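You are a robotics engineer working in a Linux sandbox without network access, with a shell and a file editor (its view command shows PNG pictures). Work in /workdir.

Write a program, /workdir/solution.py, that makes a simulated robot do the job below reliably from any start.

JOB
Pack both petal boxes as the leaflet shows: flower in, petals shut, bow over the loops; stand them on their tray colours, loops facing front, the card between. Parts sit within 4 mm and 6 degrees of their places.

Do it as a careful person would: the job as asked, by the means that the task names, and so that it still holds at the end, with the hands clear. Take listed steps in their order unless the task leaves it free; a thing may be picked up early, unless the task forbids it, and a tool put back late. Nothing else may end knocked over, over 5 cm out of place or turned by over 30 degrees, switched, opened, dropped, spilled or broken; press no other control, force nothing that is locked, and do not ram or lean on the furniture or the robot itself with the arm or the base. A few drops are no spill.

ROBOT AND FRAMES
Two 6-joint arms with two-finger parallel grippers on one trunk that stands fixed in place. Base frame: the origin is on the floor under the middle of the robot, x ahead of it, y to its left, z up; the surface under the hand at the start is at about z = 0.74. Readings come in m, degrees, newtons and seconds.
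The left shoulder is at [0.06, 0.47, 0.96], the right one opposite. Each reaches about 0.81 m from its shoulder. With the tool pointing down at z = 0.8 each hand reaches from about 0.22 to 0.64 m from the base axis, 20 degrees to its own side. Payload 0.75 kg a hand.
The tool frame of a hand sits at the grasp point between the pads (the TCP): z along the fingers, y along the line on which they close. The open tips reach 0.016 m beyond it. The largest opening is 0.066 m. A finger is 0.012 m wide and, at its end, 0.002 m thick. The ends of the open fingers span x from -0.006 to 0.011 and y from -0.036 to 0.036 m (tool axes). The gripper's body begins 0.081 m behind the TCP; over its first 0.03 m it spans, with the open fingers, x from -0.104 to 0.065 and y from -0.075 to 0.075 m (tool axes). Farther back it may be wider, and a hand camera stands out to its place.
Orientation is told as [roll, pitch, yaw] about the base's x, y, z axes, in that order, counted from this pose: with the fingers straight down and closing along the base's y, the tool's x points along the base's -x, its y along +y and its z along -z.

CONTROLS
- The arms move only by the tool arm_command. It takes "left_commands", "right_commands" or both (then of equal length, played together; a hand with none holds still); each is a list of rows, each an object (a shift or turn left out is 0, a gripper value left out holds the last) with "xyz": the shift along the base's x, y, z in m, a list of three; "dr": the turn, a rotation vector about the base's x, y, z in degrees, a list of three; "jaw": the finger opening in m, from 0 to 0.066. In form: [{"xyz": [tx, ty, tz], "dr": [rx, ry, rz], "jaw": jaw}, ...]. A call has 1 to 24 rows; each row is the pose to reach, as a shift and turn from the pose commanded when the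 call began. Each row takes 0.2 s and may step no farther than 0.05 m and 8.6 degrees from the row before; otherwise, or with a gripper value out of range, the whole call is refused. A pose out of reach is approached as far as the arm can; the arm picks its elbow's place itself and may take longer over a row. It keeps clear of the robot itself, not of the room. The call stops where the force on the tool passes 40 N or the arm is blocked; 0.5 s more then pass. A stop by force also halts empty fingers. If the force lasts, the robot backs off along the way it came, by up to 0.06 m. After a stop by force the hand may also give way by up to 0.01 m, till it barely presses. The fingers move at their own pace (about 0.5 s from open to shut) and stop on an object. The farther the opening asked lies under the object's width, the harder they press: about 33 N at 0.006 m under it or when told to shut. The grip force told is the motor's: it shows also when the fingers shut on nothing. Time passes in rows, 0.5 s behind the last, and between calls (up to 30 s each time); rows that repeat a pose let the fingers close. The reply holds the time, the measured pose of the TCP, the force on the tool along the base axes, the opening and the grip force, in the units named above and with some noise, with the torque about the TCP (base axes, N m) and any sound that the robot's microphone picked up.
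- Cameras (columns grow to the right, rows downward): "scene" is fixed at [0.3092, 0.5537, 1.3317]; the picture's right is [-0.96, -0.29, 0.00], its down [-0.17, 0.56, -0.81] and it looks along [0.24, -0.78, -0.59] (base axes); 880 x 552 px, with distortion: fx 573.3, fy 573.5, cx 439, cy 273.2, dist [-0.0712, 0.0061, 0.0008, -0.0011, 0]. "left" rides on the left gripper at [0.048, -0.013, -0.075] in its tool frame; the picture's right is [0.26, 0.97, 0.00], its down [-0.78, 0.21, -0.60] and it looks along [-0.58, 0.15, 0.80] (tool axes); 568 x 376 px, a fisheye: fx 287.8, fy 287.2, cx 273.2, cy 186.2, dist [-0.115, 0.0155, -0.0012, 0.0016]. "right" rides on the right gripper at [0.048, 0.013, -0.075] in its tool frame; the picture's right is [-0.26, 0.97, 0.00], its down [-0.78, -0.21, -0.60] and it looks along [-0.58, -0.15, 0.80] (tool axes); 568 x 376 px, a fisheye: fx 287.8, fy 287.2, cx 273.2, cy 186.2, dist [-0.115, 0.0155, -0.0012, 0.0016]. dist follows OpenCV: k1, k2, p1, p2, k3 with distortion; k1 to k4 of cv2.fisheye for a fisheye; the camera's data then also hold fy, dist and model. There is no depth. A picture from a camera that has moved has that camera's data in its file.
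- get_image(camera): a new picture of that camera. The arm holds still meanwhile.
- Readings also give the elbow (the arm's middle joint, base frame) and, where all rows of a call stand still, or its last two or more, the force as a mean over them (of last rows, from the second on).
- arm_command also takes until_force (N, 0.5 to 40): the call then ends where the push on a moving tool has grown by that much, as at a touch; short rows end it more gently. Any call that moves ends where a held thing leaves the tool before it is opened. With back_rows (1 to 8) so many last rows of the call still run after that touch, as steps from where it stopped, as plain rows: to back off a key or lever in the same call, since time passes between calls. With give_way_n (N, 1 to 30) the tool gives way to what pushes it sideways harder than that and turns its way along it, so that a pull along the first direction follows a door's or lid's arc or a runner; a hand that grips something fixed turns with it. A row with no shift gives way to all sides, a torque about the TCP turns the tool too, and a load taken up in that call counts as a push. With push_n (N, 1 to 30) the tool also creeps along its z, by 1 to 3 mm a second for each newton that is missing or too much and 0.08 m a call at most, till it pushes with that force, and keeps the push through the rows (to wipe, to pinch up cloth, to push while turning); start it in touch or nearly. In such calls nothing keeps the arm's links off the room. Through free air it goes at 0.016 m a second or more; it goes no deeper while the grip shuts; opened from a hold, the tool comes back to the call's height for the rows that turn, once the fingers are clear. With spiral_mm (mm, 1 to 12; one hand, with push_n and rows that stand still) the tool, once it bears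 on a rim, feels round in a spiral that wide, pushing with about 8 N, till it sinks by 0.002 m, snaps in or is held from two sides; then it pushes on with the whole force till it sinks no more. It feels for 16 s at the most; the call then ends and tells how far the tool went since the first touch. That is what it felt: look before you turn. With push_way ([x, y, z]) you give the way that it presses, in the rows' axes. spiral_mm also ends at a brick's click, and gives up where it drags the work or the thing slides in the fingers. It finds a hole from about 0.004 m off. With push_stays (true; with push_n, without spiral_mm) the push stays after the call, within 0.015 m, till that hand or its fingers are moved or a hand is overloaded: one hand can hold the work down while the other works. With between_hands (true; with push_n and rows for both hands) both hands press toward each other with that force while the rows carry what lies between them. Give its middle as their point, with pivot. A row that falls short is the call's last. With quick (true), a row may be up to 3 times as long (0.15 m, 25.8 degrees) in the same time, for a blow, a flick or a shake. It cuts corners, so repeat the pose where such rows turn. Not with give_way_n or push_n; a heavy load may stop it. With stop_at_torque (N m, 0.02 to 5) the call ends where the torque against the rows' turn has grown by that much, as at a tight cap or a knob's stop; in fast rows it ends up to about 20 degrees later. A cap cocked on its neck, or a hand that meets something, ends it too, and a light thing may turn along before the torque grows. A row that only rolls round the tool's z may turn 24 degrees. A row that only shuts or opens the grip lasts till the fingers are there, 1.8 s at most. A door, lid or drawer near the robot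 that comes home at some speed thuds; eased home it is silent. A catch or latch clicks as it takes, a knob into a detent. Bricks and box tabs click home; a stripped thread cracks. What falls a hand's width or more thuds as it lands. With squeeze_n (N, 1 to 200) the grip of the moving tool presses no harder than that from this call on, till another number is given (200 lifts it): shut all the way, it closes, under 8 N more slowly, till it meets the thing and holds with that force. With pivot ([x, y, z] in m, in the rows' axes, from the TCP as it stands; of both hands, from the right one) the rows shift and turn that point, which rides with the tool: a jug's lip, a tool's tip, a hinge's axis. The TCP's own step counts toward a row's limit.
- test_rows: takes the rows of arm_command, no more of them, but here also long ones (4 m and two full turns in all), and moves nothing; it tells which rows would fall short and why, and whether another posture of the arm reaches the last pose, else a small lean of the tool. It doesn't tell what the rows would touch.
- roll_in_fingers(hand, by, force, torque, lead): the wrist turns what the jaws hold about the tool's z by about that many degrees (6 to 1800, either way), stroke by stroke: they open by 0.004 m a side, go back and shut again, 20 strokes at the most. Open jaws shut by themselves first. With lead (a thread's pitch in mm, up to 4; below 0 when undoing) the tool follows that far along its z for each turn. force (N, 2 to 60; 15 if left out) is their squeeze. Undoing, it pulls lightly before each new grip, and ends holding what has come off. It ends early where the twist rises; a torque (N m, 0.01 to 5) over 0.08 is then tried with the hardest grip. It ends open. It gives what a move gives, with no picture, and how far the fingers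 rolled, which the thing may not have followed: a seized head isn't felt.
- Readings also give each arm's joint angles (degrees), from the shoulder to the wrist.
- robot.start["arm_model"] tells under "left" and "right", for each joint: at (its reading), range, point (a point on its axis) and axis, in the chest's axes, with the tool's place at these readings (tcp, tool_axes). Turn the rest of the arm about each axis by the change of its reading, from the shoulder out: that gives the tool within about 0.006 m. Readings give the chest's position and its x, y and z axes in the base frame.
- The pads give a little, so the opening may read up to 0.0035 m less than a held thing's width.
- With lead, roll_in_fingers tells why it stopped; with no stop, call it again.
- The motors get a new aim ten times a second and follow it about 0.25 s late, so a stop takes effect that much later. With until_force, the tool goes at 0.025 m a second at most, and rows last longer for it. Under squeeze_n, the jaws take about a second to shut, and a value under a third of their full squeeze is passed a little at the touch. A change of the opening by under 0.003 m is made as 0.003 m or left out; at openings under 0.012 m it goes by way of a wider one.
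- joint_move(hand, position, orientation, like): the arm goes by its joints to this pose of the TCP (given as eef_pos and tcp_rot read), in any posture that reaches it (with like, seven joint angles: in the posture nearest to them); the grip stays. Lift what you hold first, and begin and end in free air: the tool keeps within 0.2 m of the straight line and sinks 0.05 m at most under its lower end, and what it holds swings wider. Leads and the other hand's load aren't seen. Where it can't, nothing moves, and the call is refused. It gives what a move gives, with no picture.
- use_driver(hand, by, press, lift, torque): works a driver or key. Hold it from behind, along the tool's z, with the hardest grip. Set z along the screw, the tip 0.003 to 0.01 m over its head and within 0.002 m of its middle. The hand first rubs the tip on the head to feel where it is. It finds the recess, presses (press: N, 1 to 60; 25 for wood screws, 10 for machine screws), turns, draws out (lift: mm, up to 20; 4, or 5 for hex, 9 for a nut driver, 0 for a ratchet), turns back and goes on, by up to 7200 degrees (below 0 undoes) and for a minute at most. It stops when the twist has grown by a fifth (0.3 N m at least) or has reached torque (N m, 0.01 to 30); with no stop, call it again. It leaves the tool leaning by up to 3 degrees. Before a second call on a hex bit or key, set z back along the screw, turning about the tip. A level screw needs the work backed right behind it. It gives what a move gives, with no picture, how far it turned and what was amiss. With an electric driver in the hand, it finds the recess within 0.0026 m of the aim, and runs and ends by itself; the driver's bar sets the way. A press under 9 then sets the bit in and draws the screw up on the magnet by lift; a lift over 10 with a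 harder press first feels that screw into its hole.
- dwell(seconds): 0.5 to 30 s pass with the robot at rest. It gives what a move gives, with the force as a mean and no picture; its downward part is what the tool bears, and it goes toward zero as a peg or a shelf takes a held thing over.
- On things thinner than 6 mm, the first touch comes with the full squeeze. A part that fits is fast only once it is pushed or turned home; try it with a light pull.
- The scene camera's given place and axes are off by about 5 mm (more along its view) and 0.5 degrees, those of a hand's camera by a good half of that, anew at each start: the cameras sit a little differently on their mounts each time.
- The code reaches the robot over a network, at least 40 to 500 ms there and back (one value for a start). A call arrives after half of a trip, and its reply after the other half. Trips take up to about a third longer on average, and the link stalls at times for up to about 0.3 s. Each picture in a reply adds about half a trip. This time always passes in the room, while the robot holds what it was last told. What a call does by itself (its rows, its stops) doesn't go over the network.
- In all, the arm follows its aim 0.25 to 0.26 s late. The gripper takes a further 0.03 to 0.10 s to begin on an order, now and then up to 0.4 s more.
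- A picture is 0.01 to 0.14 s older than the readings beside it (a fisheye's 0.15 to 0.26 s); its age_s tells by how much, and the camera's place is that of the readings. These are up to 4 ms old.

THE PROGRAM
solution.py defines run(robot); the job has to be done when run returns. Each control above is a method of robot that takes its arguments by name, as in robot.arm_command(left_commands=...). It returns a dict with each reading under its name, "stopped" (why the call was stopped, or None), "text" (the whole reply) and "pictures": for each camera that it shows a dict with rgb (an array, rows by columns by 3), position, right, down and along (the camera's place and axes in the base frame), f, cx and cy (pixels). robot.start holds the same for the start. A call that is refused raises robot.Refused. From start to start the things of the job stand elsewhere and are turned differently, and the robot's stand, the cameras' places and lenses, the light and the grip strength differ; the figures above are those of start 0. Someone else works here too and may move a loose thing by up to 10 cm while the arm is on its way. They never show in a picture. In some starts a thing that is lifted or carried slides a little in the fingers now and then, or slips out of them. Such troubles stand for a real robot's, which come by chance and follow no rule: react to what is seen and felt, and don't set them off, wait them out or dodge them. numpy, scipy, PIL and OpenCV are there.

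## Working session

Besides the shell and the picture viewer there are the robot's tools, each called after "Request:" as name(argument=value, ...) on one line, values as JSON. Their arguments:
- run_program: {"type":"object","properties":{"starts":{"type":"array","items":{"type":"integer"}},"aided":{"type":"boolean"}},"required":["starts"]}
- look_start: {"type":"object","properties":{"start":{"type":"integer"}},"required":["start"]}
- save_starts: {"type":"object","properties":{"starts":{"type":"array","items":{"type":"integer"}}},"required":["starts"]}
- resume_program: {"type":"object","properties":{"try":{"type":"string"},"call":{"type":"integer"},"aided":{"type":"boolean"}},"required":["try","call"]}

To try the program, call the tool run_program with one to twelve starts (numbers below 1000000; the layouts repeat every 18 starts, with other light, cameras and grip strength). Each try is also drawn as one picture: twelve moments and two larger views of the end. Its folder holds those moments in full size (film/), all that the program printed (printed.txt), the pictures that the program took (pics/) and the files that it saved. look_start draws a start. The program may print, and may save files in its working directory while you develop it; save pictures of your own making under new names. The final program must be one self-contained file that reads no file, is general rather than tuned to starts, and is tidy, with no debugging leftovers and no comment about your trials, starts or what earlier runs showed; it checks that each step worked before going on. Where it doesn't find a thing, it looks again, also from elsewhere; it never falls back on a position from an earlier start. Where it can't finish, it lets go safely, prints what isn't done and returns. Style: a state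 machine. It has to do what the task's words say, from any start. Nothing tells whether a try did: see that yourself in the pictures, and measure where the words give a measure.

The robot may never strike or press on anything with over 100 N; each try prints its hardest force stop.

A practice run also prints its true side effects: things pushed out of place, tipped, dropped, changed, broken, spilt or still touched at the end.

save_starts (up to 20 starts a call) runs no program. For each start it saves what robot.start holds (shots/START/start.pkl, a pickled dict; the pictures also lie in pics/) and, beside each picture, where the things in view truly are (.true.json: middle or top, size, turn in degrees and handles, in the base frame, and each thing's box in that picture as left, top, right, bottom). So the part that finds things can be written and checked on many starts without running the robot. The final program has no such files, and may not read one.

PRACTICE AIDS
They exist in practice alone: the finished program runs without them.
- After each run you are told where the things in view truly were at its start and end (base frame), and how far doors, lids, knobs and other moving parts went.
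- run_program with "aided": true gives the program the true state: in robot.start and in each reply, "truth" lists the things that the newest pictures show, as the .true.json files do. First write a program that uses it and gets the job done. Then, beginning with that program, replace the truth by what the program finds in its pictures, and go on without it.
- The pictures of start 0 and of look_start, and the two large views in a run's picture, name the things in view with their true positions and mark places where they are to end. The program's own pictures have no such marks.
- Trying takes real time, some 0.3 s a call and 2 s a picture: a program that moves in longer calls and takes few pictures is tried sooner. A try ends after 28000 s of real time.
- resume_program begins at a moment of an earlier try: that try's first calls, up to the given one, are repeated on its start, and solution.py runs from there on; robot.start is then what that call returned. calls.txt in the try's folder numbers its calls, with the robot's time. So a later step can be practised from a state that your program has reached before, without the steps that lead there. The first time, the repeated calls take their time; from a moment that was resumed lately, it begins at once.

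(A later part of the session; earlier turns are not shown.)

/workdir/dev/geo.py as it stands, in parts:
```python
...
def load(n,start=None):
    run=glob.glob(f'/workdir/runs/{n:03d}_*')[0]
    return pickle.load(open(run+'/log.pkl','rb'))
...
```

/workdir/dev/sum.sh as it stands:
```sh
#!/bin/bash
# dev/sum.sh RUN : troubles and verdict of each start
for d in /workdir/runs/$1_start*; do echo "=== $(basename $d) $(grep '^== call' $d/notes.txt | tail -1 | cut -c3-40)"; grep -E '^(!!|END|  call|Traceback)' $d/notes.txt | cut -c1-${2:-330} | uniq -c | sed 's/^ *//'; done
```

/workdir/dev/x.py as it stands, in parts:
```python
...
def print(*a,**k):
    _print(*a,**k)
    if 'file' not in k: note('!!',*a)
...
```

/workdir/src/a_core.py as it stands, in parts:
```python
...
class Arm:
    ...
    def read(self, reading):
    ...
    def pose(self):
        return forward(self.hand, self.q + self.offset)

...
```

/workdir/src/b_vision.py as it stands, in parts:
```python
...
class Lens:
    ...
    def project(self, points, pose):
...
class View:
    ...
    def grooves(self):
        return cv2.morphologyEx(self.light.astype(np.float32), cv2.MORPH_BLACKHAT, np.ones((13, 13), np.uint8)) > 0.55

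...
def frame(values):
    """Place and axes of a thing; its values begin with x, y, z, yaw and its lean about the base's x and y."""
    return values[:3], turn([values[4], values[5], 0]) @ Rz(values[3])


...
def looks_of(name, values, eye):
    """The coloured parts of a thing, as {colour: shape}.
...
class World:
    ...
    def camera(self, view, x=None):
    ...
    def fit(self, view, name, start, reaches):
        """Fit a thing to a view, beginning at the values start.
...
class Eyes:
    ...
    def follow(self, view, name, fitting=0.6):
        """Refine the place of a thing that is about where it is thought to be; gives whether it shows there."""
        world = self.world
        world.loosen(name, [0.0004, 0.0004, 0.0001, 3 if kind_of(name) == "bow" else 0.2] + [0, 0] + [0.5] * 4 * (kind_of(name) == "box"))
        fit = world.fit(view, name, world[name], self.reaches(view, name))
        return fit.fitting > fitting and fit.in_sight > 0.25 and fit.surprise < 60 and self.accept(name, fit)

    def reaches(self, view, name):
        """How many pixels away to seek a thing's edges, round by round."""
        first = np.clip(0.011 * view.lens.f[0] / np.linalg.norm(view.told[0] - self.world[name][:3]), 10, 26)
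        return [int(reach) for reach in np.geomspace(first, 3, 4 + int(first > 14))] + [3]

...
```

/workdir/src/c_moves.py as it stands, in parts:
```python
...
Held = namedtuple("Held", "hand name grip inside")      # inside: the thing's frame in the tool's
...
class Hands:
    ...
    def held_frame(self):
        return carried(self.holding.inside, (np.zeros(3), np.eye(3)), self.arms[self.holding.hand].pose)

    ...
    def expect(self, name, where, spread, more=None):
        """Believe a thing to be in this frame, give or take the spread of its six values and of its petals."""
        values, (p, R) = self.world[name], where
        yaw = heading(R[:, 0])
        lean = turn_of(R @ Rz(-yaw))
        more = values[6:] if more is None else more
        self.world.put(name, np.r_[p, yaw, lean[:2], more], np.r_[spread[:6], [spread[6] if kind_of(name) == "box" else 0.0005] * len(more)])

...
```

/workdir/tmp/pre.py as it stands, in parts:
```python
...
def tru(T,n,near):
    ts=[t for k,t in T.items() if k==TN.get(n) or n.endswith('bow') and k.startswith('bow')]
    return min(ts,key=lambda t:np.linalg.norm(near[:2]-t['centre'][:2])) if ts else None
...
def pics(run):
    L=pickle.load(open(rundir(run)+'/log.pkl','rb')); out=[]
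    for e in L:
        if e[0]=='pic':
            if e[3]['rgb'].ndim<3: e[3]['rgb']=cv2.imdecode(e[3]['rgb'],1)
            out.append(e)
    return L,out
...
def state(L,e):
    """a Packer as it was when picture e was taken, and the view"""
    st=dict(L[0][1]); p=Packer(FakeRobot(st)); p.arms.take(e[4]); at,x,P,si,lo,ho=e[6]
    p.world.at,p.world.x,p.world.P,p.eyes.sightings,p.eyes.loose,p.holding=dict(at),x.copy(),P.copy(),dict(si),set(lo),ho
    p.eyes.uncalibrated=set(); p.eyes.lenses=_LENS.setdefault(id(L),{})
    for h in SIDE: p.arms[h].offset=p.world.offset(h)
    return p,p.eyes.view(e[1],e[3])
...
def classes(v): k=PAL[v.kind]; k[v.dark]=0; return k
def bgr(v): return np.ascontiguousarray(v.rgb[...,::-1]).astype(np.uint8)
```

Request:
run_program(starts=[112,113,114,115,116,122], aided=true)

```text
start 112: the program ran to its end; ended at 264 s after 138 calls; force stops 0; side effects: none; picture: runs/049_start112/film.png
truly, at the start (base frame, m): wooden favour tray middle [0.52, -0.048, 0.749], turned -96.0 degrees; green favour box middle [0.335, 0.046, 0.74], turned -70.0 degrees; yellow wax rose middle [0.365, 0.196, 0.755], turned 17.0 degrees; ribbon bow middle [0.503, 0.259, 0.746], turned -86.0 degrees; pink favour box middle [0.408, -0.22, 0.74], turned -58.0 degrees; purple wax peony middle [0.326, -0.136, 0.75], turned 133.0 degrees; ribbon bow middle [0.411, -0.083, 0.746], turned -37.0 degrees; greeting card middle [0.541, -0.324, 0.773], turned -104.0 degrees; pink box back loop petal middle [0.439, -0.268, 0.757], turned to 72.1 degrees (shut 0.0, open 70.0); pink box left petal middle [0.451, -0.193, 0.752], turned to 72.2 degrees (shut 0.0, open 70.0); pink box right petal middle [0.366, -0.247, 0.752], turned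 to 72.2 degrees (shut 0.0, open 70.0); pink box front loop petal middle [0.378, -0.172, 0.757], turned to 72.1 degrees (shut 0.0, open 70.0); card holder middle [0.541, -0.324, 0.75], turned -104.0 degrees; green box front loop petal middle [0.315, 0.099, 0.757], turned to 72.1 degrees (shut 0.0, open 70.0); green box right petal middle [0.287, 0.028, 0.752], turned to 72.2 degrees (shut 0.0, open 70.0); green box back loop petal middle [0.354, -0.008, 0.757], turned to 72.1 degrees (shut 0.0, open 70.0)
truly, at the end (base frame, m): wooden favour tray middle [0.327, 0.002, 0.749], turned -90.0 degrees; green favour box middle [0.327, 0.091, 0.756], turned -90.0 degrees; yellow wax rose middle [0.365, 0.196, 0.755], turned 17.0 degrees; ribbon bow middle [0.503, 0.259, 0.746], turned -86.0 degrees; pink favour box middle [0.298, -0.295, 0.74], turned 0.0 degrees; purple wax peony middle [0.398, -0.219, 0.75], turned 134.0 degrees; ribbon bow middle [0.349, -0.42, 0.746], turned -37.0 degrees; greeting card middle [0.541, -0.324, 0.773], turned -104.0 degrees; brass finial middle [0.289, 0.53, 0.755], turned -90.0 degrees; green wax tablet middle [0.409, 0.525, 0.785], turned -90.0 degrees; yellow wax tablet middle [0.409, 0.605, 0.785], turned -90.0 degrees; tablet holder middle [0.449, 0.565, 0.75], turned -90.0 degrees; pink wax tablet middle [0.489, 0.525, 0.785], turned -90.0 degrees; blue wax tablet middle [0.489, 0.605, 0.785], turned -90.0 degrees; pink box right petal middle [0.298, -0.344, 0.753], turned to 68.0 degrees (shut 0.0, open 70.0); pink box front loop petal middle [0.241, -0.295, 0.758], turned to 71.6 degrees (shut 0.0, open 70.0)
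truly, parts that move: pink box back loop petal turns from 0 (shut) to 70 (open) degrees: 72.1 at the start, 71.4 to 72.1 on the way, 71.4 at the end; pink box left petal turns from 0 (shut) to 70 (open) degrees: 72.2 at the start, 72 to 72.5 on the way, 72.1 at the end; pink box right petal turns from 0 (shut) to 70 (open) degrees: 72.2 at the start, 67.7 to 84 on the way, 68 at the end; pink box front loop petal turns from 0 (shut) to 70 (open) degrees: 72.1 at the start, 71.6 to 72.1 on the way, 71.6 at the end; green box front loop petal turns from 0 (shut) to 70 (open) degrees: 72.1 at the start, 62.6 to 72.1 on the way, 62.6 at the end; green box right petal turns from 0 (shut) to 70 (open) degrees: 72.2 at the start, 72.2 to 73.8 on the way, 73.8 at the end; green box back loop petal turns from 0 (shut) to 70 (open) degrees: 72.1 at the start, 62 to 72.1 on the way, 62 at the end; green box left petal turns from 0 (shut) to 70 (open) degrees: 72.2 at the start, 64.8 to 84 on the way, 64.8 at the end
FLOWER: the rose is not where it was
FLOWER: the rose is not where it was
FLOWER: the rose is not where it was
FLOWER: the rose is not where it was
FLOWER: the rose is not where it was

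start 113: the program ran to its end; ended at 522 s after 367 calls; force stops 0; side effects: none; picture: runs/049_start113/film.png
truly, at the start (base frame, m): wooden favour tray middle [0.487, -0.017, 0.749], turned -86.0 degrees; green favour box middle [0.302, 0.021, 0.74], turned -6.0 degrees; yellow wax rose middle [0.399, 0.183, 0.755], turned -36.0 degrees; ribbon bow middle [0.537, 0.184, 0.746], turned 5.0 degrees; pink favour box middle [0.362, -0.145, 0.74], turned -160.0 degrees; purple wax peony middle [0.271, -0.295, 0.75], turned 83.0 degrees; ribbon bow middle [0.37, -0.247, 0.746], turned 8.0 degrees; greeting card middle [0.479, -0.275, 0.773], turned -95.0 degrees; pink box left petal middle [0.38, -0.193, 0.752], turned to 72.2 degrees (shut 0.0, open 70.0); pink box back loop petal middle [0.309, -0.165, 0.757], turned to 72.1 degrees (shut 0.0, open 70.0); pink box front loop petal middle [0.416, -0.126, 0.757], turned to 72.1 degrees (shut 0.0, open 70.0); pink box right petal middle [0.345, -0.098, 0.752], turned to 72.2 degrees (shut 0.0, open 70.0); card holder middle [0.479, -0.275, 0.75], turned -95.0 degrees; green box front loop petal middle [0.246, 0.027, 0.757], turned to 72.1 degrees (shut 0.0, open 70.0); green box left petal middle [0.307, 0.072, 0.752], turned to 72.2 degrees (shut 0.0, open 70.0); green box back loop petal middle [0.359, 0.016, 0.757], turned to 72.1 degrees (shut 0.0, open 70.0)
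truly, at the end (base frame, m): wooden favour tray middle [0.323, -0.003, 0.749], turned -92.0 degrees; green favour box middle [0.326, 0.087, 0.746], turned -89.0 degrees; yellow wax rose middle [0.326, 0.086, 0.762], turned -30.0 degrees; ribbon bow middle [0.308, 0.047, 0.778], turned -40.0 degrees; pink favour box middle [0.319, -0.093, 0.746], turned -96.0 degrees; purple wax peony middle [0.321, -0.089, 0.757], turned 71.0 degrees; ribbon bow middle [0.37, -0.247, 0.746], turned 8.0 degrees; greeting card middle [0.479, -0.275, 0.773], turned -95.0 degrees; green box front loop petal middle [0.326, 0.109, 0.78], turned to 1.4 degrees (shut 0.0, open 70.0); pink box back loop petal middle [0.316, -0.114, 0.779], turned to 0.5 degrees (shut 0.0, open 70.0); green box back loop petal middle [0.327, 0.065, 0.779], turned to 0.6 degrees (shut 0.0, open 70.0); pink box front loop petal middle [0.321, -0.072, 0.779], turned to 0.2 degrees (shut 0.0, open 70.0); green box right petal middle [0.3, 0.086, 0.772], turned to 5.3 degrees (shut 0.0, open 70.0); green box left petal middle [0.354, 0.087, 0.772], turned to 6.4 degrees (shut 0.0, open 70.0); pink box right petal middle [0.293, -0.09, 0.772], turned to 4.6 degrees (shut 0.0, open 70.0); pink box left petal middle [0.346, -0.096, 0.772], turned to 5.7 degrees (shut 0.0, open 70.0)
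truly, parts that move: pink box left petal turns from 0 (shut) to 70 (open) degrees: 72.2 at the start, -0 to 84 on the way, 5.7 at the end; pink box back loop petal turns from 0 (shut) to 70 (open) degrees: 72.1 at the start, -0 to 72.1 on the way, 0.5 at the end; pink box front loop petal turns from 0 (shut) to 70 (open) degrees: 72.1 at the start, -0 to 84 on the way, 0.2 at the end; pink box right petal turns from 0 (shut) to 70 (open) degrees: 72.2 at the start, -0 to 84 on the way, 4.6 at the end; green box front loop petal turns from 0 (shut) to 70 (open) degrees: 72.1 at the start, -0 to 72.5 on the way, 1.4 at the end; green box left petal turns from 0 (shut) to 70 (open) degrees: 72.2 at the start, -0 to 84 on the way, 6.4 at the end; green box back loop petal turns from 0 (shut) to 70 (open) degrees: 72.1 at the start, -0 to 72.1 on the way, 0.6 at the end; green box right petal turns from 0 (shut) to 70 (open) degrees: 72.2 at the start, -0 to 73.2 on the way, 5.3 at the end
FLOWER: the peony does not show in its box
FLOWER: the peony does not show in the fingers
BOW: the bow does not sit on the green box
SHUT: the petals do not stay shut
SHUT: the petals do not stay shut

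start 114: the program ran to its end; ended at 858 s after 398 calls; force stops 0; side effects: none; picture: runs/049_start114/film.png
truly, at the start (base frame, m): wooden favour tray middle [0.538, -0.063, 0.749], turned -84.0 degrees; green favour box middle [0.378, 0.114, 0.74], turned -67.0 degrees; yellow wax rose middle [0.419, -0.038, 0.755], turned -23.0 degrees; ribbon bow middle [0.328, 0.003, 0.746], turned -176.0 degrees; pink favour box middle [0.31, -0.083, 0.74], turned -105.0 degrees; purple wax peony middle [0.429, -0.343, 0.75], turned 62.0 degrees; ribbon bow middle [0.529, -0.287, 0.746], turned -4.0 degrees; greeting card middle [0.622, -0.273, 0.773], turned -97.0 degrees; green box back loop petal middle [0.4, 0.062, 0.757], turned to 72.1 degrees (shut 0.0, open 70.0); green box right petal middle [0.332, 0.094, 0.752], turned to 72.2 degrees (shut 0.0, open 70.0); pink box front loop petal middle [0.324, -0.028, 0.757], turned to 72.1 degrees (shut 0.0, open 70.0); green box front loop petal middle [0.355, 0.166, 0.757], turned to 72.1 degrees (shut 0.0, open 70.0); green box left petal middle [0.424, 0.134, 0.752], turned to 72.2 degrees (shut 0.0, open 70.0); pink box right petal middle [0.261, -0.07, 0.752], turned to 72.2 degrees (shut 0.0, open 70.0); pink box left petal middle [0.358, -0.096, 0.752], turned to 72.2 degrees (shut 0.0, open 70.0); pink box back loop petal middle [0.295, -0.138, 0.757], turned to 72.1 degrees (shut 0.0, open 70.0)
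truly, at the end (base frame, m): wooden favour tray middle [0.334, 0.007, 0.749], turned -89.0 degrees; green favour box middle [0.333, 0.097, 0.746], turned -176.0 degrees; yellow wax rose middle [0.333, 0.098, 0.762], turned -62.0 degrees; ribbon bow middle [0.334, 0.097, 0.81], turned 4.0 degrees; pink favour box middle [0.335, -0.083, 0.746], turned -2.0 degrees; purple wax peony middle [0.339, -0.082, 0.757], turned 149.0 degrees; ribbon bow middle [0.336, -0.083, 0.81], turned 178.0 degrees; greeting card middle [0.623, -0.27, 0.781], turned -97.0 degrees; brass finial middle [0.289, 0.53, 0.755], turned -90.0 degrees; green wax tablet middle [0.409, 0.525, 0.785], turned -90.0 degrees; card holder middle [0.629, -0.273, 0.75], turned -97.0 degrees; yellow wax tablet middle [0.409, 0.605, 0.785], turned -90.0 degrees; pink wax tablet middle [0.489, 0.525, 0.785], turned -90.0 degrees; tablet holder middle [0.449, 0.565, 0.75], turned -90.0 degrees; blue wax tablet middle [0.489, 0.605, 0.785], turned -90.0 degrees; favour box leaflet middle [0.794, -0.156, 0.873], turned -90.0 degrees
truly, parts that move: green box back loop petal turns from 0 (shut) to 70 (open) degrees: 72.1 at the start, -0 to 72.1 on the way, -0 at the end; green box right petal turns from 0 (shut) to 70 (open) degrees: 72.2 at the start, -0 to 84 on the way, 7.3 at the end; pink box front loop petal turns from 0 (shut) to 70 (open) degrees: 72.1 at the start, -0 to 72.1 on the way, -0 at the end; green box front loop petal turns from 0 (shut) to 70 (open) degrees: 72.1 at the start, -0 to 72.1 on the way, -0 at the end; green box left petal turns from 0 (shut) to 70 (open) degrees: 72.2 at the start, -0 to 84 on the way, 7.6 at the end; pink box right petal turns from 0 (shut) to 70 (open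) degrees: 72.2 at the start, -0 to 73 on the way, 7.5 at the end; pink box left petal turns from 0 (shut) to 70 (open) degrees: 72.2 at the start, -0 to 84 on the way, 8.6 at the end; pink box back loop petal turns from 0 (shut) to 70 (open) degrees: 72.1 at the start, -0 to 72.1 on the way, -0 at the end
FETCH_TRAY: the tray is not where it was slid
CARD: the card does not go into its slot
CARD: the card does not go into its slot
SURVEY: not found: card
SURVEY: not found: card

start 115: the program ran to its end; ended at 733 s after 376 calls; force stops 0; side effects: none; picture: runs/049_start115/film.png
truly, at the start (base frame, m): wooden favour tray middle [0.502, -0.042, 0.749], turned -91.0 degrees; green favour box middle [0.397, 0.125, 0.74], turned -49.0 degrees; yellow wax rose middle [0.494, 0.175, 0.755], turned -58.0 degrees; ribbon bow middle [0.323, 0.31, 0.746], turned -149.0 degrees; pink favour box middle [0.311, -0.132, 0.74], turned 62.0 degrees; purple wax peony middle [0.399, -0.394, 0.75], turned 167.0 degrees; ribbon bow middle [0.406, -0.037, 0.746], turned 106.0 degrees; greeting card middle [0.491, -0.292, 0.773], turned -113.0 degrees; green box front loop petal middle [0.36, 0.167, 0.757], turned to 72.1 degrees (shut 0.0, open 70.0); green box left petal middle [0.435, 0.158, 0.752], turned to 72.2 degrees (shut 0.0, open 70.0); green box right petal middle [0.36, 0.091, 0.752], turned to 72.2 degrees (shut 0.0, open 70.0); green box back loop petal middle [0.435, 0.082, 0.757], turned to 72.1 degrees (shut 0.0, open 70.0); pink box right petal middle [0.355, -0.156, 0.752], turned to 72.2 degrees (shut 0.0, open 70.0); pink box back loop petal middle [0.338, -0.082, 0.757], turned to 72.1 degrees (shut 0.0, open 70.0);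 pink box front loop petal middle [0.284, -0.182, 0.757], turned to 72.1 degrees (shut 0.0, open 70.0); pink box left petal middle [0.266, -0.108, 0.752], turned to 72.2 degrees (shut 0.0, open 70.0)
truly, at the end (base frame, m): wooden favour tray middle [0.332, -0.002, 0.749], turned -91.0 degrees; yellow wax rose middle [0.335, 0.088, 0.762], turned -144.0 degrees; ribbon bow middle [0.333, 0.088, 0.81], turned 3.0 degrees; purple wax peony middle [0.328, -0.09, 0.757], turned -106.0 degrees; ribbon bow middle [0.331, -0.093, 0.81], turned 175.0 degrees; greeting card middle [0.467, -0.283, 0.761], turned -113.0 degrees; green wax tablet middle [0.359, 0.575, 0.785], turned -90.0 degrees; brass finial middle [0.239, 0.58, 0.755], turned -90.0 degrees; card holder middle [0.488, -0.292, 0.75], turned -113.0 degrees; pink wax tablet middle [0.439, 0.575, 0.785], turned -90.0 degrees; yellow wax tablet middle [0.359, 0.655, 0.785], turned -90.0 degrees; tablet holder middle [0.399, 0.615, 0.75], turned -90.0 degrees; blue wax tablet middle [0.439, 0.655, 0.785], turned -90.0 degrees; pink box left petal middle [0.328, -0.119, 0.772], turned to 4.1 degrees (shut 0.0, open 70.0); pink box front loop petal middle [0.352, -0.095, 0.779], turned to -0.0 degrees (shut 0.0, open 70.0); green box right petal middle [0.333, 0.114, 0.772], turned to 3.7 degrees (shut 0.0, open 70.0)
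truly, parts that move: green box front loop petal turns from 0 (shut) to 70 (open) degrees: 72.1 at the start, -0 to 74.1 on the way, -0 at the end; green box left petal turns from 0 (shut) to 70 (open) degrees: 72.2 at the start, -0 to 84 on the way, 6.2 at the end; green box right petal turns from 0 (shut) to 70 (open) degrees: 72.2 at the start, -0 to 84 on the way, 3.7 at the end; green box back loop petal turns from 0 (shut) to 70 (open) degrees: 72.1 at the start, -0 to 72.1 on the way, -0 at the end; pink box right petal turns from 0 (shut) to 70 (open) degrees: 72.2 at the start, -0 to 84 on the way, 5.9 at the end; pink box back loop petal turns from 0 (shut) to 70 (open) degrees: 72.1 at the start, -0 to 72.1 on the way, -0 at the end; pink box front loop petal turns from 0 (shut) to 70 (open) degrees: 72.1 at the start, -0 to 72.1 on the way, -0 at the end; pink box left petal turns from 0 (shut) to 70 (open) degrees: 72.2 at the start, -0 to 72.4 on the way, 4.1 at the end
CARD: the card does not go into its slot
CARD: the card does not go into its slot
SURVEY: not found: card
SURVEY: not found: card
SURVEY: not found: card

start 116: the program ran to its end; ended at 720 s after 398 calls; force stops 0; side effects: none; picture: runs/049_start116/film.png
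truly, at the start (base frame, m): wooden favour tray middle [0.557, -0.061, 0.749], turned -94.0 degrees; green favour box middle [0.348, -0.223, 0.74], turned -24.0 degrees; yellow wax rose middle [0.252, 0.259, 0.755], turned 107.0 degrees; ribbon bow middle [0.402, 0.106, 0.746], turned -96.0 degrees; pink favour box middle [0.381, -0.369, 0.74], turned 23.0 degrees; purple wax peony middle [0.434, -0.157, 0.75], turned 55.0 degrees; ribbon bow middle [0.367, -0.046, 0.746], turned -70.0 degrees; greeting card middle [0.52, -0.277, 0.773], turned -76.0 degrees; green box front loop petal middle [0.296, -0.2, 0.757], turned to 72.1 degrees (shut 0.0, open 70.0); green box left petal middle [0.368, -0.177, 0.752], turned to 72.2 degrees (shut 0.0, open 70.0); green box back loop petal middle [0.4, -0.245, 0.757], turned to 72.1 degrees (shut 0.0, open 70.0); green box right petal middle [0.328, -0.269, 0.752], turned to 72.2 degrees (shut 0.0, open 70.0); pink box left petal middle [0.361, -0.323, 0.752], turned to 72.2 degrees (shut 0.0, open 70.0); pink box back loop petal middle [0.433, -0.347, 0.757], turned to 72.1 degrees (shut 0.0, open 70.0); pink box front loop petal middle [0.329, -0.392, 0.757], turned to 72.1 degrees (shut 0.0, open 70.0); card holder middle [0.52, -0.277, 0.75], turned -76.0 degrees
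truly, at the end (base frame, m): wooden favour tray middle [0.344, -0.003, 0.749], turned -96.0 degrees; green favour box middle [0.354, 0.086, 0.746], turned 178.0 degrees; yellow wax rose middle [0.354, 0.089, 0.762], turned 21.0 degrees; ribbon bow middle [0.355, 0.086, 0.81], turned 178.0 degrees; pink favour box middle [0.335, -0.093, 0.746], turned 170.0 degrees; purple wax peony middle [0.333, -0.09, 0.757], turned 141.0 degrees; ribbon bow middle [0.336, -0.093, 0.81], turned -10.0 degrees; greeting card middle [0.567, -0.273, 0.752], turned -77.0 degrees; brass finial middle [0.289, 0.53, 0.755], turned -90.0 degrees; green wax tablet middle [0.409, 0.525, 0.785], turned -90.0 degrees; card holder middle [0.518, -0.277, 0.75], turned -77.0 degrees; yellow wax tablet middle [0.409, 0.605, 0.785], turned -90.0 degrees; pink wax tablet middle [0.489, 0.525, 0.785], turned -90.0 degrees; tablet holder middle [0.449, 0.565, 0.75], turned -90.0 degrees; blue wax tablet middle [0.489, 0.605, 0.785], turned -90.0 degrees; favour box leaflet middle [0.759, -0.171, 0.873], turned -99.0 degrees
truly, parts that move: green box front loop petal turns from 0 (shut) to 70 (open) degrees: 72.1 at the start, -0 to 76.8 on the way, -0 at the end; green box left petal turns from 0 (shut) to 70 (open) degrees: 72.2 at the start, -0 to 74.4 on the way, 5.5 at the end; green box back loop petal turns from 0 (shut) to 70 (open) degrees: 72.1 at the start, -0 to 72.1 on the way, -0 at the end; green box right petal turns from 0 (shut) to 70 (open) degrees: 72.2 at the start, -0 to 84 on the way, 5.6 at the end; pink box left petal turns from 0 (shut) to 70 (open) degrees: 72.2 at the start, -0 to 72.8 on the way, 5 at the end; pink box back loop petal turns from 0 (shut) to 70 (open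) degrees: 72.1 at the start, -0 to 72.1 on the way, -0 at the end; pink box front loop petal turns from 0 (shut) to 70 (open) degrees: 72.1 at the start, -0 to 72.1 on the way, -0 at the end; pink box right petal turns from 0 (shut) to 70 (open) degrees: 72.2 at the start, -0 to 84 on the way, 6.2 at the end
FLOWER: the rose is not where it was
BOW: the grip on the second bow is 0 mm wide
BOW: the second bow is not where it was
CARD: the card does not go into its slot
SURVEY: not found: card

start 122: the program ran to its end; ended at 522 s after 334 calls; force stops 0; side effects: none; picture: runs/049_start122/film.png
truly, at the start (base frame, m): wooden favour tray middle [0.481, -0.052, 0.749], turned -82.0 degrees; green favour box middle [0.44, 0.149, 0.74], turned 31.0 degrees; yellow wax rose middle [0.611, 0.179, 0.755], turned 26.0 degrees; ribbon bow middle [0.244, 0.182, 0.746], turned -108.0 degrees; pink favour box middle [0.288, -0.013, 0.74], turned -28.0 degrees; purple wax peony middle [0.301, -0.204, 0.75], turned 71.0 degrees; ribbon bow middle [0.357, -0.4, 0.746], turned -147.0 degrees; greeting card middle [0.521, -0.344, 0.773], turned -87.0 degrees; green box front loop petal middle [0.392, 0.12, 0.757], turned to 72.1 degrees (shut 0.0, open 70.0); pink box left petal middle [0.311, 0.032, 0.752], turned to 72.2 degrees (shut 0.0, open 70.0); green box left petal middle [0.414, 0.192, 0.752], turned to 72.2 degrees (shut 0.0, open 70.0); green box right petal middle [0.467, 0.106, 0.752], turned to 72.2 degrees (shut 0.0, open 70.0); pink box front loop petal middle [0.237, 0.013, 0.757], turned to 72.1 degrees (shut 0.0, open 70.0); pink box back loop petal middle [0.338, -0.039, 0.757], turned to 72.1 degrees (shut 0.0, open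 70.0); green box back loop petal middle [0.489, 0.179, 0.757], turned to 72.1 degrees (shut 0.0, open 70.0); pink box right petal middle [0.264, -0.057, 0.752], turned to 72.2 degrees (shut 0.0, open 70.0)
truly, at the end (base frame, m): wooden favour tray middle [0.332, 0.0, 0.749], turned -91.0 degrees; green favour box middle [0.334, 0.089, 0.746], turned -88.0 degrees; yellow wax rose middle [0.336, 0.089, 0.762], turned 29.0 degrees; ribbon bow middle [0.334, 0.085, 0.828], turned -86.0 degrees; pink favour box middle [0.331, -0.09, 0.746], turned 86.0 degrees; purple wax peony middle [0.331, -0.088, 0.757], turned 74.0 degrees; ribbon bow middle [0.357, -0.4, 0.746], turned -147.0 degrees; greeting card middle [0.521, -0.344, 0.773], turned -87.0 degrees; green box back loop petal middle [0.335, 0.068, 0.779], turned to -0.0 degrees (shut 0.0, open 70.0); green box front loop petal middle [0.333, 0.113, 0.78], turned to 4.8 degrees (shut 0.0, open 70.0); green box left petal middle [0.36, 0.09, 0.772], turned to 3.0 degrees (shut 0.0, open 70.0); green box right petal middle [0.305, 0.088, 0.772], turned to 11.3 degrees (shut 0.0, open 70.0); pink box back loop petal middle [0.332, -0.068, 0.78], turned to 0.8 degrees (shut 0.0, open 70.0); pink box left petal middle [0.304, -0.088, 0.772], turned to 5.4 degrees (shut 0.0, open 70.0); pink box right petal middle [0.358, -0.092, 0.772], turned to 6.6 degrees (shut 0.0, open 70.0); pink box front loop petal middle [0.329, -0.112, 0.78], turned to 1.7 degrees (shut 0.0, open 70.0)
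truly, parts that move: green box front loop petal turns from 0 (shut) to 70 (open) degrees: 72.1 at the start, -0 to 72.1 on the way, 4.8 at the end; pink box left petal turns from 0 (shut) to 70 (open) degrees: 72.2 at the start, -0 to 75.1 on the way, 5.4 at the end; green box left petal turns from 0 (shut) to 70 (open) degrees: 72.2 at the start, -0 to 84 on the way, 3 at the end; green box right petal turns from 0 (shut) to 70 (open) degrees: 72.2 at the start, -0 to 72.8 on the way, 11.3 at the end; pink box front loop petal turns from 0 (shut) to 70 (open) degrees: 72.1 at the start, -0 to 73.4 on the way, 1.7 at the end; pink box back loop petal turns from 0 (shut) to 70 (open) degrees: 72.1 at the start, -0 to 73.2 on the way, 0.8 at the end; green box back loop petal turns from 0 (shut) to 70 (open) degrees: 72.1 at the start, -0 to 72.1 on the way, -0 at the end; pink box right petal turns from 0 (shut) to 70 (open) degrees: 72.2 at the start, -0 to 84 on the way, 6.6 at the end
FLOWER: the rose does not show in its box
FLOWER: the peony does not show in the fingers
FLOWER: the peony does not show in the fingers
CLEAR: cannot clear away: peony
BOW: the bow does not sit on the green box
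```

```bash
cd /workdir; dev/sum.sh 049
```

```text
=== 049_start112  call 137 t 263 real 342 FLOWER green 
5 !! FLOWER: the rose is not where it was
1 END tray [0.327, 0.002] -90 | g [1, 0] z16 yaw -90 tilt 1 [62.0, 64.8, 62.6, 73.8] fl [-105, 38] z-1 t0 bow [-168, 176] z-10 y4 t0 | p [207, -29] z0 yaw 0 tilt 0 [71.4, 72.1, 71.6, 68.0] fl [-76, 100] z10 t0 bow [125, 51] z6 y-37 t0 | card [326, 214] z33 y-14 t0
=== 049_start113  call 366 t 522 real 815 SHUT  -> RECO
1 !! FLOWER: the peony does not show in its box
1 !! FLOWER: the peony does not show in the fingers
1 !! BOW: the bow does not sit on the green box
2 !! SHUT: the petals do not stay shut
1 END tray [0.323, -0.003] -92 | g [0, 0] z6 yaw -87 tilt 0 [0.6, 6.4, 1.4, 5.3] fl [1, 0] z16 t0 bow [41, -17] z32 y49 t47 | p [0, -1] z6 yaw 86 tilt 0 [0.5, 5.7, 0.2, 4.6] fl [-4, 2] z11 t0 bow [-140, -16] z32 y56 t47 | card [266, 165] z33 y-3 t0
=== 049_start114  call 397 t 856 real 1182 SURVEY  -> R
1 !! FETCH_TRAY: the tray is not where it was slid
2 !! CARD: the card does not go into its slot
2 !! SURVEY: not found: card
1 END tray [0.334, 0.007] -89 | g [0, 1] z6 yaw 3 tilt 0 [-0.0, 7.6, -0.0, 7.3] fl [-1, 0] z16 t0 bow [0, 1] z64 y0 t4 | p [0, -1] z6 yaw -3 tilt 0 [-0.0, 8.6, -0.0, 7.5] fl [-1, 4] z11 t0 bow [0, 1] z64 y0 t4 | card [282, 284] z41 y-8 t16
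=== 049_start115  call 375 t 732 real 1056 SURVEY  -> R
2 !! CARD: the card does not go into its slot
3 !! SURVEY: not found: card
1 END tray [0.332, -0.002] -91 | g [0, 0] z6 yaw 4 tilt 0 [-0.0, 6.2, -0.0, 3.7] fl [0, 1] z16 t0 bow [0, -1] z64 y0 t4 | p [1, 0] z6 yaw -4 tilt 0 [-0.0, 4.1, -0.0, 5.9] fl [-3, -2] z11 t0 bow [0, 1] z64 y0 t4 | card [279, 140] z21 y-22 t90
=== 049_start116  call 397 t 720 real 1048 SURVEY  -> R
1 !! FLOWER: the rose is not where it was
1 !! BOW: the grip on the second bow is 0 mm wide
1 !! BOW: the second bow is not where it was
1 !! CARD: the card does not go into its slot
1 !! SURVEY: not found: card
1 END tray [0.344, -0.003] -96 | g [0, 1] z6 yaw 4 tilt 0 [-0.0, 5.5, -0.0, 5.6] fl [-3, 0] z16 t0 bow [0, 1] z64 y0 t4 | p [0, 0] z6 yaw -4 tilt 0 [-0.0, 5.0, -0.0, 6.2] fl [-3, -2] z11 t0 bow [0, 1] z64 y0 t4 | card [245, 250] z12 y19 t116
=== 049_start122  call 333 t 522 real 730 BOW green -> 
1 !! FLOWER: the rose does not show in its box
2 !! FLOWER: the peony does not show in the fingers
1 !! CLEAR: cannot clear away: peony
1 !! BOW: the bow does not sit on the green box
1 END tray [0.332, 0.0] -91 | g [1, 0] z6 yaw -87 tilt 0 [-0.0, 3.0, 4.8, 11.3] fl [0, 2] z16 t0 bow [4, 0] z82 y2 t61 | p [0, 1] z6 yaw 87 tilt 0 [0.8, 5.4, 1.7, 6.6] fl [-2, 0] z11 t0 bow [-175, 0] z82 y8 t61 | card [341, 195] z33 y4 t0
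```

```bash
cd /workdir; for s in 114 115 116; do echo == $s; awk '/RESHUT  -> CARD/{f=1} f' runs/049_start$s/notes.txt | grep -v '^  G' | uniq | head -14 | cut -c1-170; done
```

```text
== 114
== call 285 t 601 real 788 RESHUT  -> CARD
  c288 r card: fit 77 sight 100 sur 0 [ 621.7 -280.9  748.1   81.8    0.    -0.     0. ] true [ 622 -273  773] yaw -97.0 tilt 0.0 
  c295 r tray: fit 69 sight 100 sur 0 [331.3  -1.6 740.  -90.1  -0.   -0. ] true [331   2 749] yaw -89.0 tilt 0.0 
  c295 r card: fit 62 sight 54 sur 1 [347.6  -4.9 781.2  88.6  -1.4  -1.5   0. ] true [349  -1 798] yaw -90.0 tilt 4.0 
  c297 r tray: fit 51 sight 100 sur 1 [331.1  -1.5 740.  -89.9  -0.   -0. ] true [331   2 749] yaw -89.0 tilt 0.0 
  c297 r card: fit 67 sight 56 sur 0 [347.7  10.5 781.6  89.3  -1.1  -2.    0. ] true [348  13 797] yaw -90.0 tilt 4.0 
  c299 r tray: fit 79 sight 100 sur 0 [331.4  -1.4 740.  -90.1  -0.   -0. ] true [331   2 749] yaw -89.0 tilt 0.0 
  c299 r card: fit 68 sight 57 sur 0 [350.  -12.1 784.5  89.4  -0.8  -1.8   0. ] true [349 -10 800] yaw -90.0 tilt 4.0 
  c308 r tray: fit 57 sight 100 sur 1 [331.3  -1.7 740.  -90.   -0.   -0. ] true [331   1 749] yaw -89.0 tilt 0.0 
  c308 r card: fit 67 sight 55 sur 0 [347.    5.3 785.3  89.7  -1.   -1.8  -0. ] true [347   8 802] yaw -90.0 tilt 4.0 
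!! CARD: the card does not go into its slot
== call 308 t 643 real 854 CARD  -> RECOVER
== call 317 t 664 real 881 RECOVER  -> SURVEY
== call 326 t 685 real 913 SURVEY  -> CLEAR
== 115
== call 256 t 479 real 684 RESHUT  -> CARD
  c259 r card: fit 84 sight 100 sur 0 [ 492.3 -291.9  748.3   67.     0.1    0.     0. ] true [ 491 -292  773] yaw -113.0 tilt 0.0 
  c266 r tray: fit 71 sight 100 sur 0 [332.9  -2.1 740.  -91.3   0.   -0. ] true [332  -2 749] yaw -91.0 tilt 0.0 
  c266 r card: fit 76 sight 63 sur 0 [347.4  -2.8 781.8  88.   -0.   -1.1   0. ] true [347  -4 806] yaw -92.0 tilt 0.0 
  c268 r tray: fit 64 sight 100 sur 0 [332.8  -2.  740.  -91.3  -0.   -0. ] true [332  -2 749] yaw -91.0 tilt 0.0 
  c268 r card: fit 73 sight 63 sur 0 [346.6  11.2 781.8  88.6   0.7  -1.3   0. ] true [347   9 804] yaw -91.0 tilt 0.0 
  c270 r tray: fit 68 sight 100 sur 0 [332.9  -1.8 740.  -91.3  -0.    0. ] true [332  -2 749] yaw -91.0 tilt 0.0 
  c270 r card: fit 84 sight 63 sur 0 [347.6 -12.5 781.1  88.1   1.4  -1.2   0. ] true [346 -16 804] yaw -92.0 tilt 0.0 
  c272 r tray: fit 65 sight 96 sur 0 [332.8  -2.  740.  -91.4  -0.   -0. ] true [332  -2 749] yaw -91.0 tilt 0.0 
  c272 r card: fit 73 sight 63 sur 0 [347.2   6.1 780.9  88.6   1.5  -1.2  -0. ] true [347   4 805] yaw -91.0 tilt 0.0 
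!! CARD: the card does not go into its slot
== call 272 t 506 real 728 CARD  -> RECOVER
== call 281 t 524 real 749 RECOVER  -> SURVEY
== call 290 t 543 real 775 SURVEY  -> CLEAR
== 116
== call 347 t 626 real 880 RESHUT  -> CARD
  c350 r card: fit 77 sight 100 sur 1 [ 519.6 -279.   748.2  -77.2    0.     0.     0. ] true [ 520 -277  773] yaw -76.0 tilt 0.0 
  c357 r tray: fit 74 sight 100 sur 0 [345.   -3.4 740.  -96.4  -0.    0. ] true [344  -3 749] yaw -96.0 tilt 0.0 
  c357 r card: fit 86 sight 63 sur 1 [359.9  -4.3 780.2 -97.1   0.6  -1.    0. ] true [359  -5 805] yaw -97.0 tilt 1.0 
  c359 r tray: fit 65 sight 100 sur 0 [344.7  -4.  740.  -96.3  -0.    0. ] true [344  -3 749] yaw -96.0 tilt 0.0 
  c359 r card: fit 89 sight 60 sur 0 [358.    9.9 781.9 -96.1   1.8  -1.2   0. ] true [357   8 806] yaw -96.0 tilt 0.0 
  c361 r tray: fit 92 sight 100 sur 1 [345.1  -4.9 740.  -96.5   0.    0. ] true [344  -3 749] yaw -96.0 tilt 0.0 
  c361 r card: fit 86 sight 61 sur 0 [356.9 -12.5 781.3 -96.9   1.3  -1.   -0. ] true [357 -15 806] yaw -97.0 tilt 1.0 
  c370 r tray: fit 73 sight 100 sur 2 [344.9  -4.6 740.  -96.4   0.    0. ] true [344  -3 749] yaw -96.0 tilt 0.0 
  c370 r card: fit 71 sight 69 sur 1 [359.1   1.1 781.1 -97.1   0.8  -1.7  -0. ] true [360  -1 807] yaw -97.0 tilt 7.0 
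!! CARD: the card does not go into its slot
== call 370 t 660 real 943 CARD  -> RECOVER
== call 379 t 679 real 971 RECOVER  -> SURVEY
!! SURVEY: not found: card
```

```bash
cd /workdir; cat > tmp/v.py <<'E'
exec(open('/workdir/tmp/pre.py').read())
_C={}
def get(run,tag):
    if run not in _C: _C[run]=pics(run)
    L,P=_C[run]; e=[e for e in P if e[2].startswith(tag+' ')][0]; p,v=state(L,e); return p,v,e
def draw(im,v,n,val,pose,col=(0,0,255)):
    for s in looks_of(n,val,pose[0]).values():
        m=v.draw(s[0],pose,1)>127; cv2.drawContours(im,cv2.findContours(m.astype(np.uint8),cv2.RETR_LIST,cv2.CHAIN_APPROX_NONE)[0],-1,col,1)
def grid(ims,n):
    ims=[cv2.resize(i,ims[0].shape[1::-1]) for i in ims]; ims+=[ims[0]*0]*(-len(ims)%n); cv2.imwrite('/workdir/tmp/s.png',np.vstack([np.hstack(ims[i:i+n]) for i in range(0,len(ims),n)]))
E
cat > tmp/t1.py <<'E'
exec(open('/workdir/tmp/v.py').read())
ims=[]
for run,tag in (('49:115','c266'),('49:116','c361'),('49:114','c295')):
    p,v,e=get(run,tag); f=p.world.fit(v,'tray',p.world['tray'],p.eyes.reaches(v,'tray')); pose=p.world.camera(v,f.x)
    im=bgr(v); draw(im,v,'tray',f.x[p.world.at['tray']],pose); k=classes(v); k[v.grooves()]=(255,0,0)
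    ims+=[im,k]; print(run,tru(e[5],'card',np.zeros(3)),tru(e[5],'tray',np.zeros(3)))
grid(ims[::2]+ims[1::2],3)
E
python3 tmp/t1.py; python3 - <<'E'
import pickle,numpy as np
for s,a,b in ((116,361,370),(114,299,308)):
  L=pickle.load(open('/workdir/runs/049_start%d/log.pkl'%s,'rb'))
  for e in L:
    if e[0]=='move' and a<=e[4]<=b:
        r=e[1]; k=[t for t in r.get('truth',[]) if t['name']=='greeting card']; print(s,e[4],r['right_eef_pos'],r['right_tcp_rot'],r['right_wrist_force'],k and (k[0]['centre'],k[0]['yaw'],k[0]['tilt']))
E
```

```text
49:115 {'name': 'greeting card', 'centre': [0.347, -0.004, 0.806], 'size': [0.07, 0.001, 0.05], 'yaw': -92.0, 'tilt': 0, 'foot_top_z': [0.781, 0.831]} {'name': 'wooden favour tray', 'centre': [0.332, -0.002, 0.749], 'size': [0.265, 0.082, 0.018], 'yaw': -91.0, 'tilt': 0, 'foot_top_z': [0.74, 0.758]}
49:116 {'name': 'greeting card', 'centre': [0.357, -0.015, 0.806], 'size': [0.07, 0.001, 0.05], 'yaw': -97.0, 'tilt': 1, 'foot_top_z': [0.781, 0.832]} {'name': 'wooden favour tray', 'centre': [0.344, -0.003, 0.749], 'size': [0.265, 0.082, 0.018], 'yaw': -96.0, 'tilt': 0, 'foot_top_z': [0.74, 0.758]}
49:114 {'name': 'greeting card', 'centre': [0.349, -0.001, 0.798], 'size': [0.07, 0.001, 0.05], 'yaw': -90.0, 'tilt': 4, 'foot_top_z': [0.773, 0.824]} {'name': 'wooden favour tray', 'centre': [0.331, 0.002, 0.749], 'size': [0.265, 0.082, 0.018], 'yaw': -89.0, 'tilt': 0, 'foot_top_z': [0.74, 0.758]}
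116 362 [0.3441, 0.0005, 0.8181] [0.3, -8.5, 82.0] [-5.2, -8.5, 0.9] ([0.345, -0.006, 0.794], -96.0, 2)
116 363 [0.3454, -0.0003, 0.8094] [0.2, -8.2, 81.8] [0.8, 1.1, 2.6] ([0.346, -0.007, 0.786], -96.0, 2)
116 364 [0.3452, -0.0005, 0.8089] [0.2, -8.3, 81.9] [4.0, 6.6, -2.8] ([0.346, -0.007, 0.785], -96.0, 2)
116 365 [0.3457, 0.0008, 0.814] [0.4, -8.6, 81.9] [0.2, -0.3, -4.8] ([0.346, -0.005, 0.791], -96.0, 2)
116 366 [0.3454, -0.0004, 0.8107] [0.4, -8.4, 81.8] [0.9, 1.2, 2.0] ([0.346, -0.007, 0.787], -96.0, 2)
116 367 [0.3442, 0.0036, 0.8008] [-0.1, -9.0, 82.3] [-2.2, -0.7, 8.8] ([0.345, -0.004, 0.778], -96.0, 8)
116 368 [0.3469, -0.0008, 0.8195] [0.0, -8.5, 81.8] [0.5, 0.6, -4.0] ([0.347, -0.009, 0.797], -96.0, 9)
116 369 [0.3589, 0.0059, 0.8301] [-0.7, -10.1, 81.5] [-4.7, -8.7, 0.7] ([0.36, -0.001, 0.807], -97.0, 7)
114 300 [0.3279, 0.0065, 0.8177] [0.3, -13.4, 83.8] [0.2, -0.2, 2.6] ([0.331, 0.001, 0.783], -89.0, 2)
114 301 [0.3279, 0.0068, 0.8116] [0.4, -13.4, 83.8] [-1.2, -0.4, 2.2] ([0.331, 0.001, 0.777], -89.0, 2)
114 302 [0.3284, 0.0073, 0.8113] [0.2, -13.9, 83.7] [4.2, 8.2, -3.4] ([0.331, 0.002, 0.777], -89.0, 3)
114 303 [0.3287, 0.0069, 0.814] [0.2, -13.8, 83.9] [0.2, -0.5, -4.9] ([0.331, 0.001, 0.779], -89.0, 3)
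114 304 [0.3288, 0.0072, 0.8126] [0.2, -13.9, 84.0] [-0.1, 0.9, 2.7] ([0.331, 0.002, 0.778], -89.0, 3)
114 305 [0.3293, 0.0088, 0.8054] [0.0, -14.2, 83.9] [-3.2, -4.9, 12.8] ([0.331, 0.003, 0.771], -89.0, 2)
114 306 [0.3301, 0.0068, 0.8217] [0.2, -14.1, 83.9] [0.0, 0.8, -4.7] ([0.333, 0.001, 0.787], -89.0, 2)
114 307 [0.3423, 0.0146, 0.8359] [-1.2, -13.1, 84.2] [-5.0, -8.0, 0.5] ([0.346, 0.008, 0.802], -90.0, 4)
```

View /workdir/tmp/s.png

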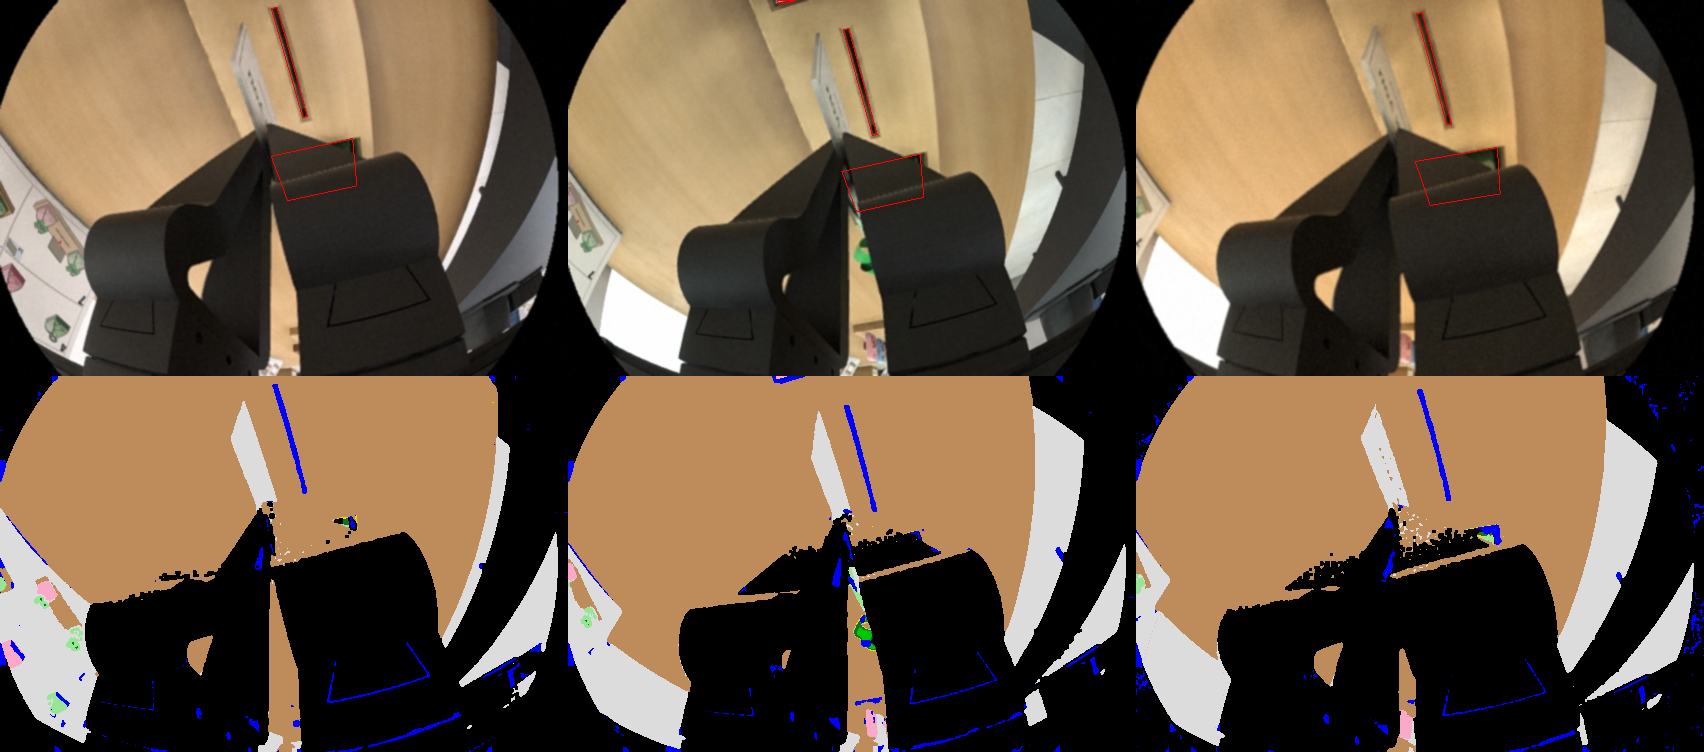

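```bash
cd /workdir; cat > tmp/t1.py <<'E'
exec(open('/workdir/tmp/v.py').read())
ims=[]
def zoom(v,pose,shapes,c,r=75,S=420):
    k=S/2/r; M=np.array([[k,0,S/2-k*c[0]],[0,k,S/2-k*c[1]]]); im=cv2.warpAffine(bgr(v),M,(S,S),flags=cv2.INTER_CUBIC)
    for sh,col in shapes:
        for u in v.lens.project(sh[1],pose): cv2.circle(im,tuple(np.round((M[:,:2]@u+M[:,2])*8).astype(int)),7,col,-1,cv2.LINE_AA,3)
    return im
for run,tag in (('49:116','c361'),('49:114','c295'),('49:114','c288')):
    p,v,e=get(run,tag); n='card'
    if p.holding:
        p.holding=Held(*p.holding); p.eyes.follow(v,'tray',0.5); p.expect(n,p.held_frame(),[0.003]*3+[3]*3+[2],[0.0]); f=p.world.fit(v,n,p.world[n],(24,16,10,6,4,3))
    else: f=p.world.fit(v,n,p.world[n],p.eyes.reaches(v,n))
    pose=p.world.camera(v,f.x); val=f.x[p.world.at[n]]; sh=looks_of(n,val,pose[0])['grey']; print(val[:3]*1e3,val[3:],(pose[0]-val[:3])@frame(val)[1]*1e3,np.sqrt(np.diag(f.P))[p.world.at[n]]*[1e3,1e3,1e3,1,1,1,1])
    uv=v.lens.project(sh[1],pose); ims.append(zoom(v,pose,[(sh,(0,0,255))],(uv.min(0)+uv.max(0))/2*[1,0]+[0,uv[:,1].min()+60]))
grid(ims,3)
E
python3 tmp/t1.py; python3 - <<'E'
import pickle,numpy as np
for s,a,b in ((114,287,296),):
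  L=pickle.load(open('/workdir/runs/049_start%d/log.pkl'%s,'rb'))
  for e in L:
    if e[0]=='move' and a<=e[4]<=b:
        r=e[1]; k=[t for t in r.get('truth',[]) if t['name']=='greeting card']; print(s,e[4],r['right_eef_pos'],r['right_tcp_rot'],r['right_gripper_width'],k and (k[0]['centre'],k[0]['yaw'],k[0]['tilt']))
E
```

```text
[356.88 -12.3  781.34] [-96.7    1.49  -1.18  -0.  ] [ 62.5  -10.25 120.8 ] [1.47 1.5  2.87 0.94 1.43 0.71 0.  ]
[349.42  -4.73 781.51] [88.74 -1.26 -1.05  0.  ] [-61.89  20.93 115.55] [1.5  1.52 2.91 1.32 2.58 2.32 0.  ]
[ 621.72 -280.99  748.12] [81.83  0.01 -0.03  0.01] [-75.36  24.15 187.26] [1.32 1.24 0.43 0.62 0.19 0.19 0.  ]
114 287 [0.6202, -0.2859, 0.8723] [-3.6, -14.0, 77.1] 0.0658 ([0.622, -0.273, 0.773], -97.0, 0)
114 289 [0.6225, -0.2745, 0.8295] [-3.3, -13.6, 77.1] 0.045 ([0.622, -0.273, 0.773], -97.0, 0)
114 290 [0.6253, -0.2717, 0.8013] [-3.1, -13.5, 76.6] 0.0239 ([0.622, -0.273, 0.773], -97.0, 0)
114 291 [0.6263, -0.2706, 0.8011] [-3.3, -13.5, 76.6] 0.0003 ([0.626, -0.274, 0.773], -98.0, 4)
114 292 [0.6263, -0.2707, 0.8672] [-3.2, -13.7, 76.8] 0.0003 ([0.626, -0.274, 0.839], -98.0, 4)
114 293 [0.3264, 0.0079, 0.8653] [-1.6, -13.0, 84.7] 0.0003 ([0.331, 0.002, 0.831], -89.0, 4)
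114 294 [0.3449, 0.0049, 0.8326] [-1.6, -12.4, 83.8] 0.0003 ([0.349, -0.001, 0.798], -90.0, 4)
114 296 [0.3432, 0.019, 0.8319] [-1.6, -12.9, 84.1] 0.0003 ([0.347, 0.013, 0.797], -90.0, 4)
```

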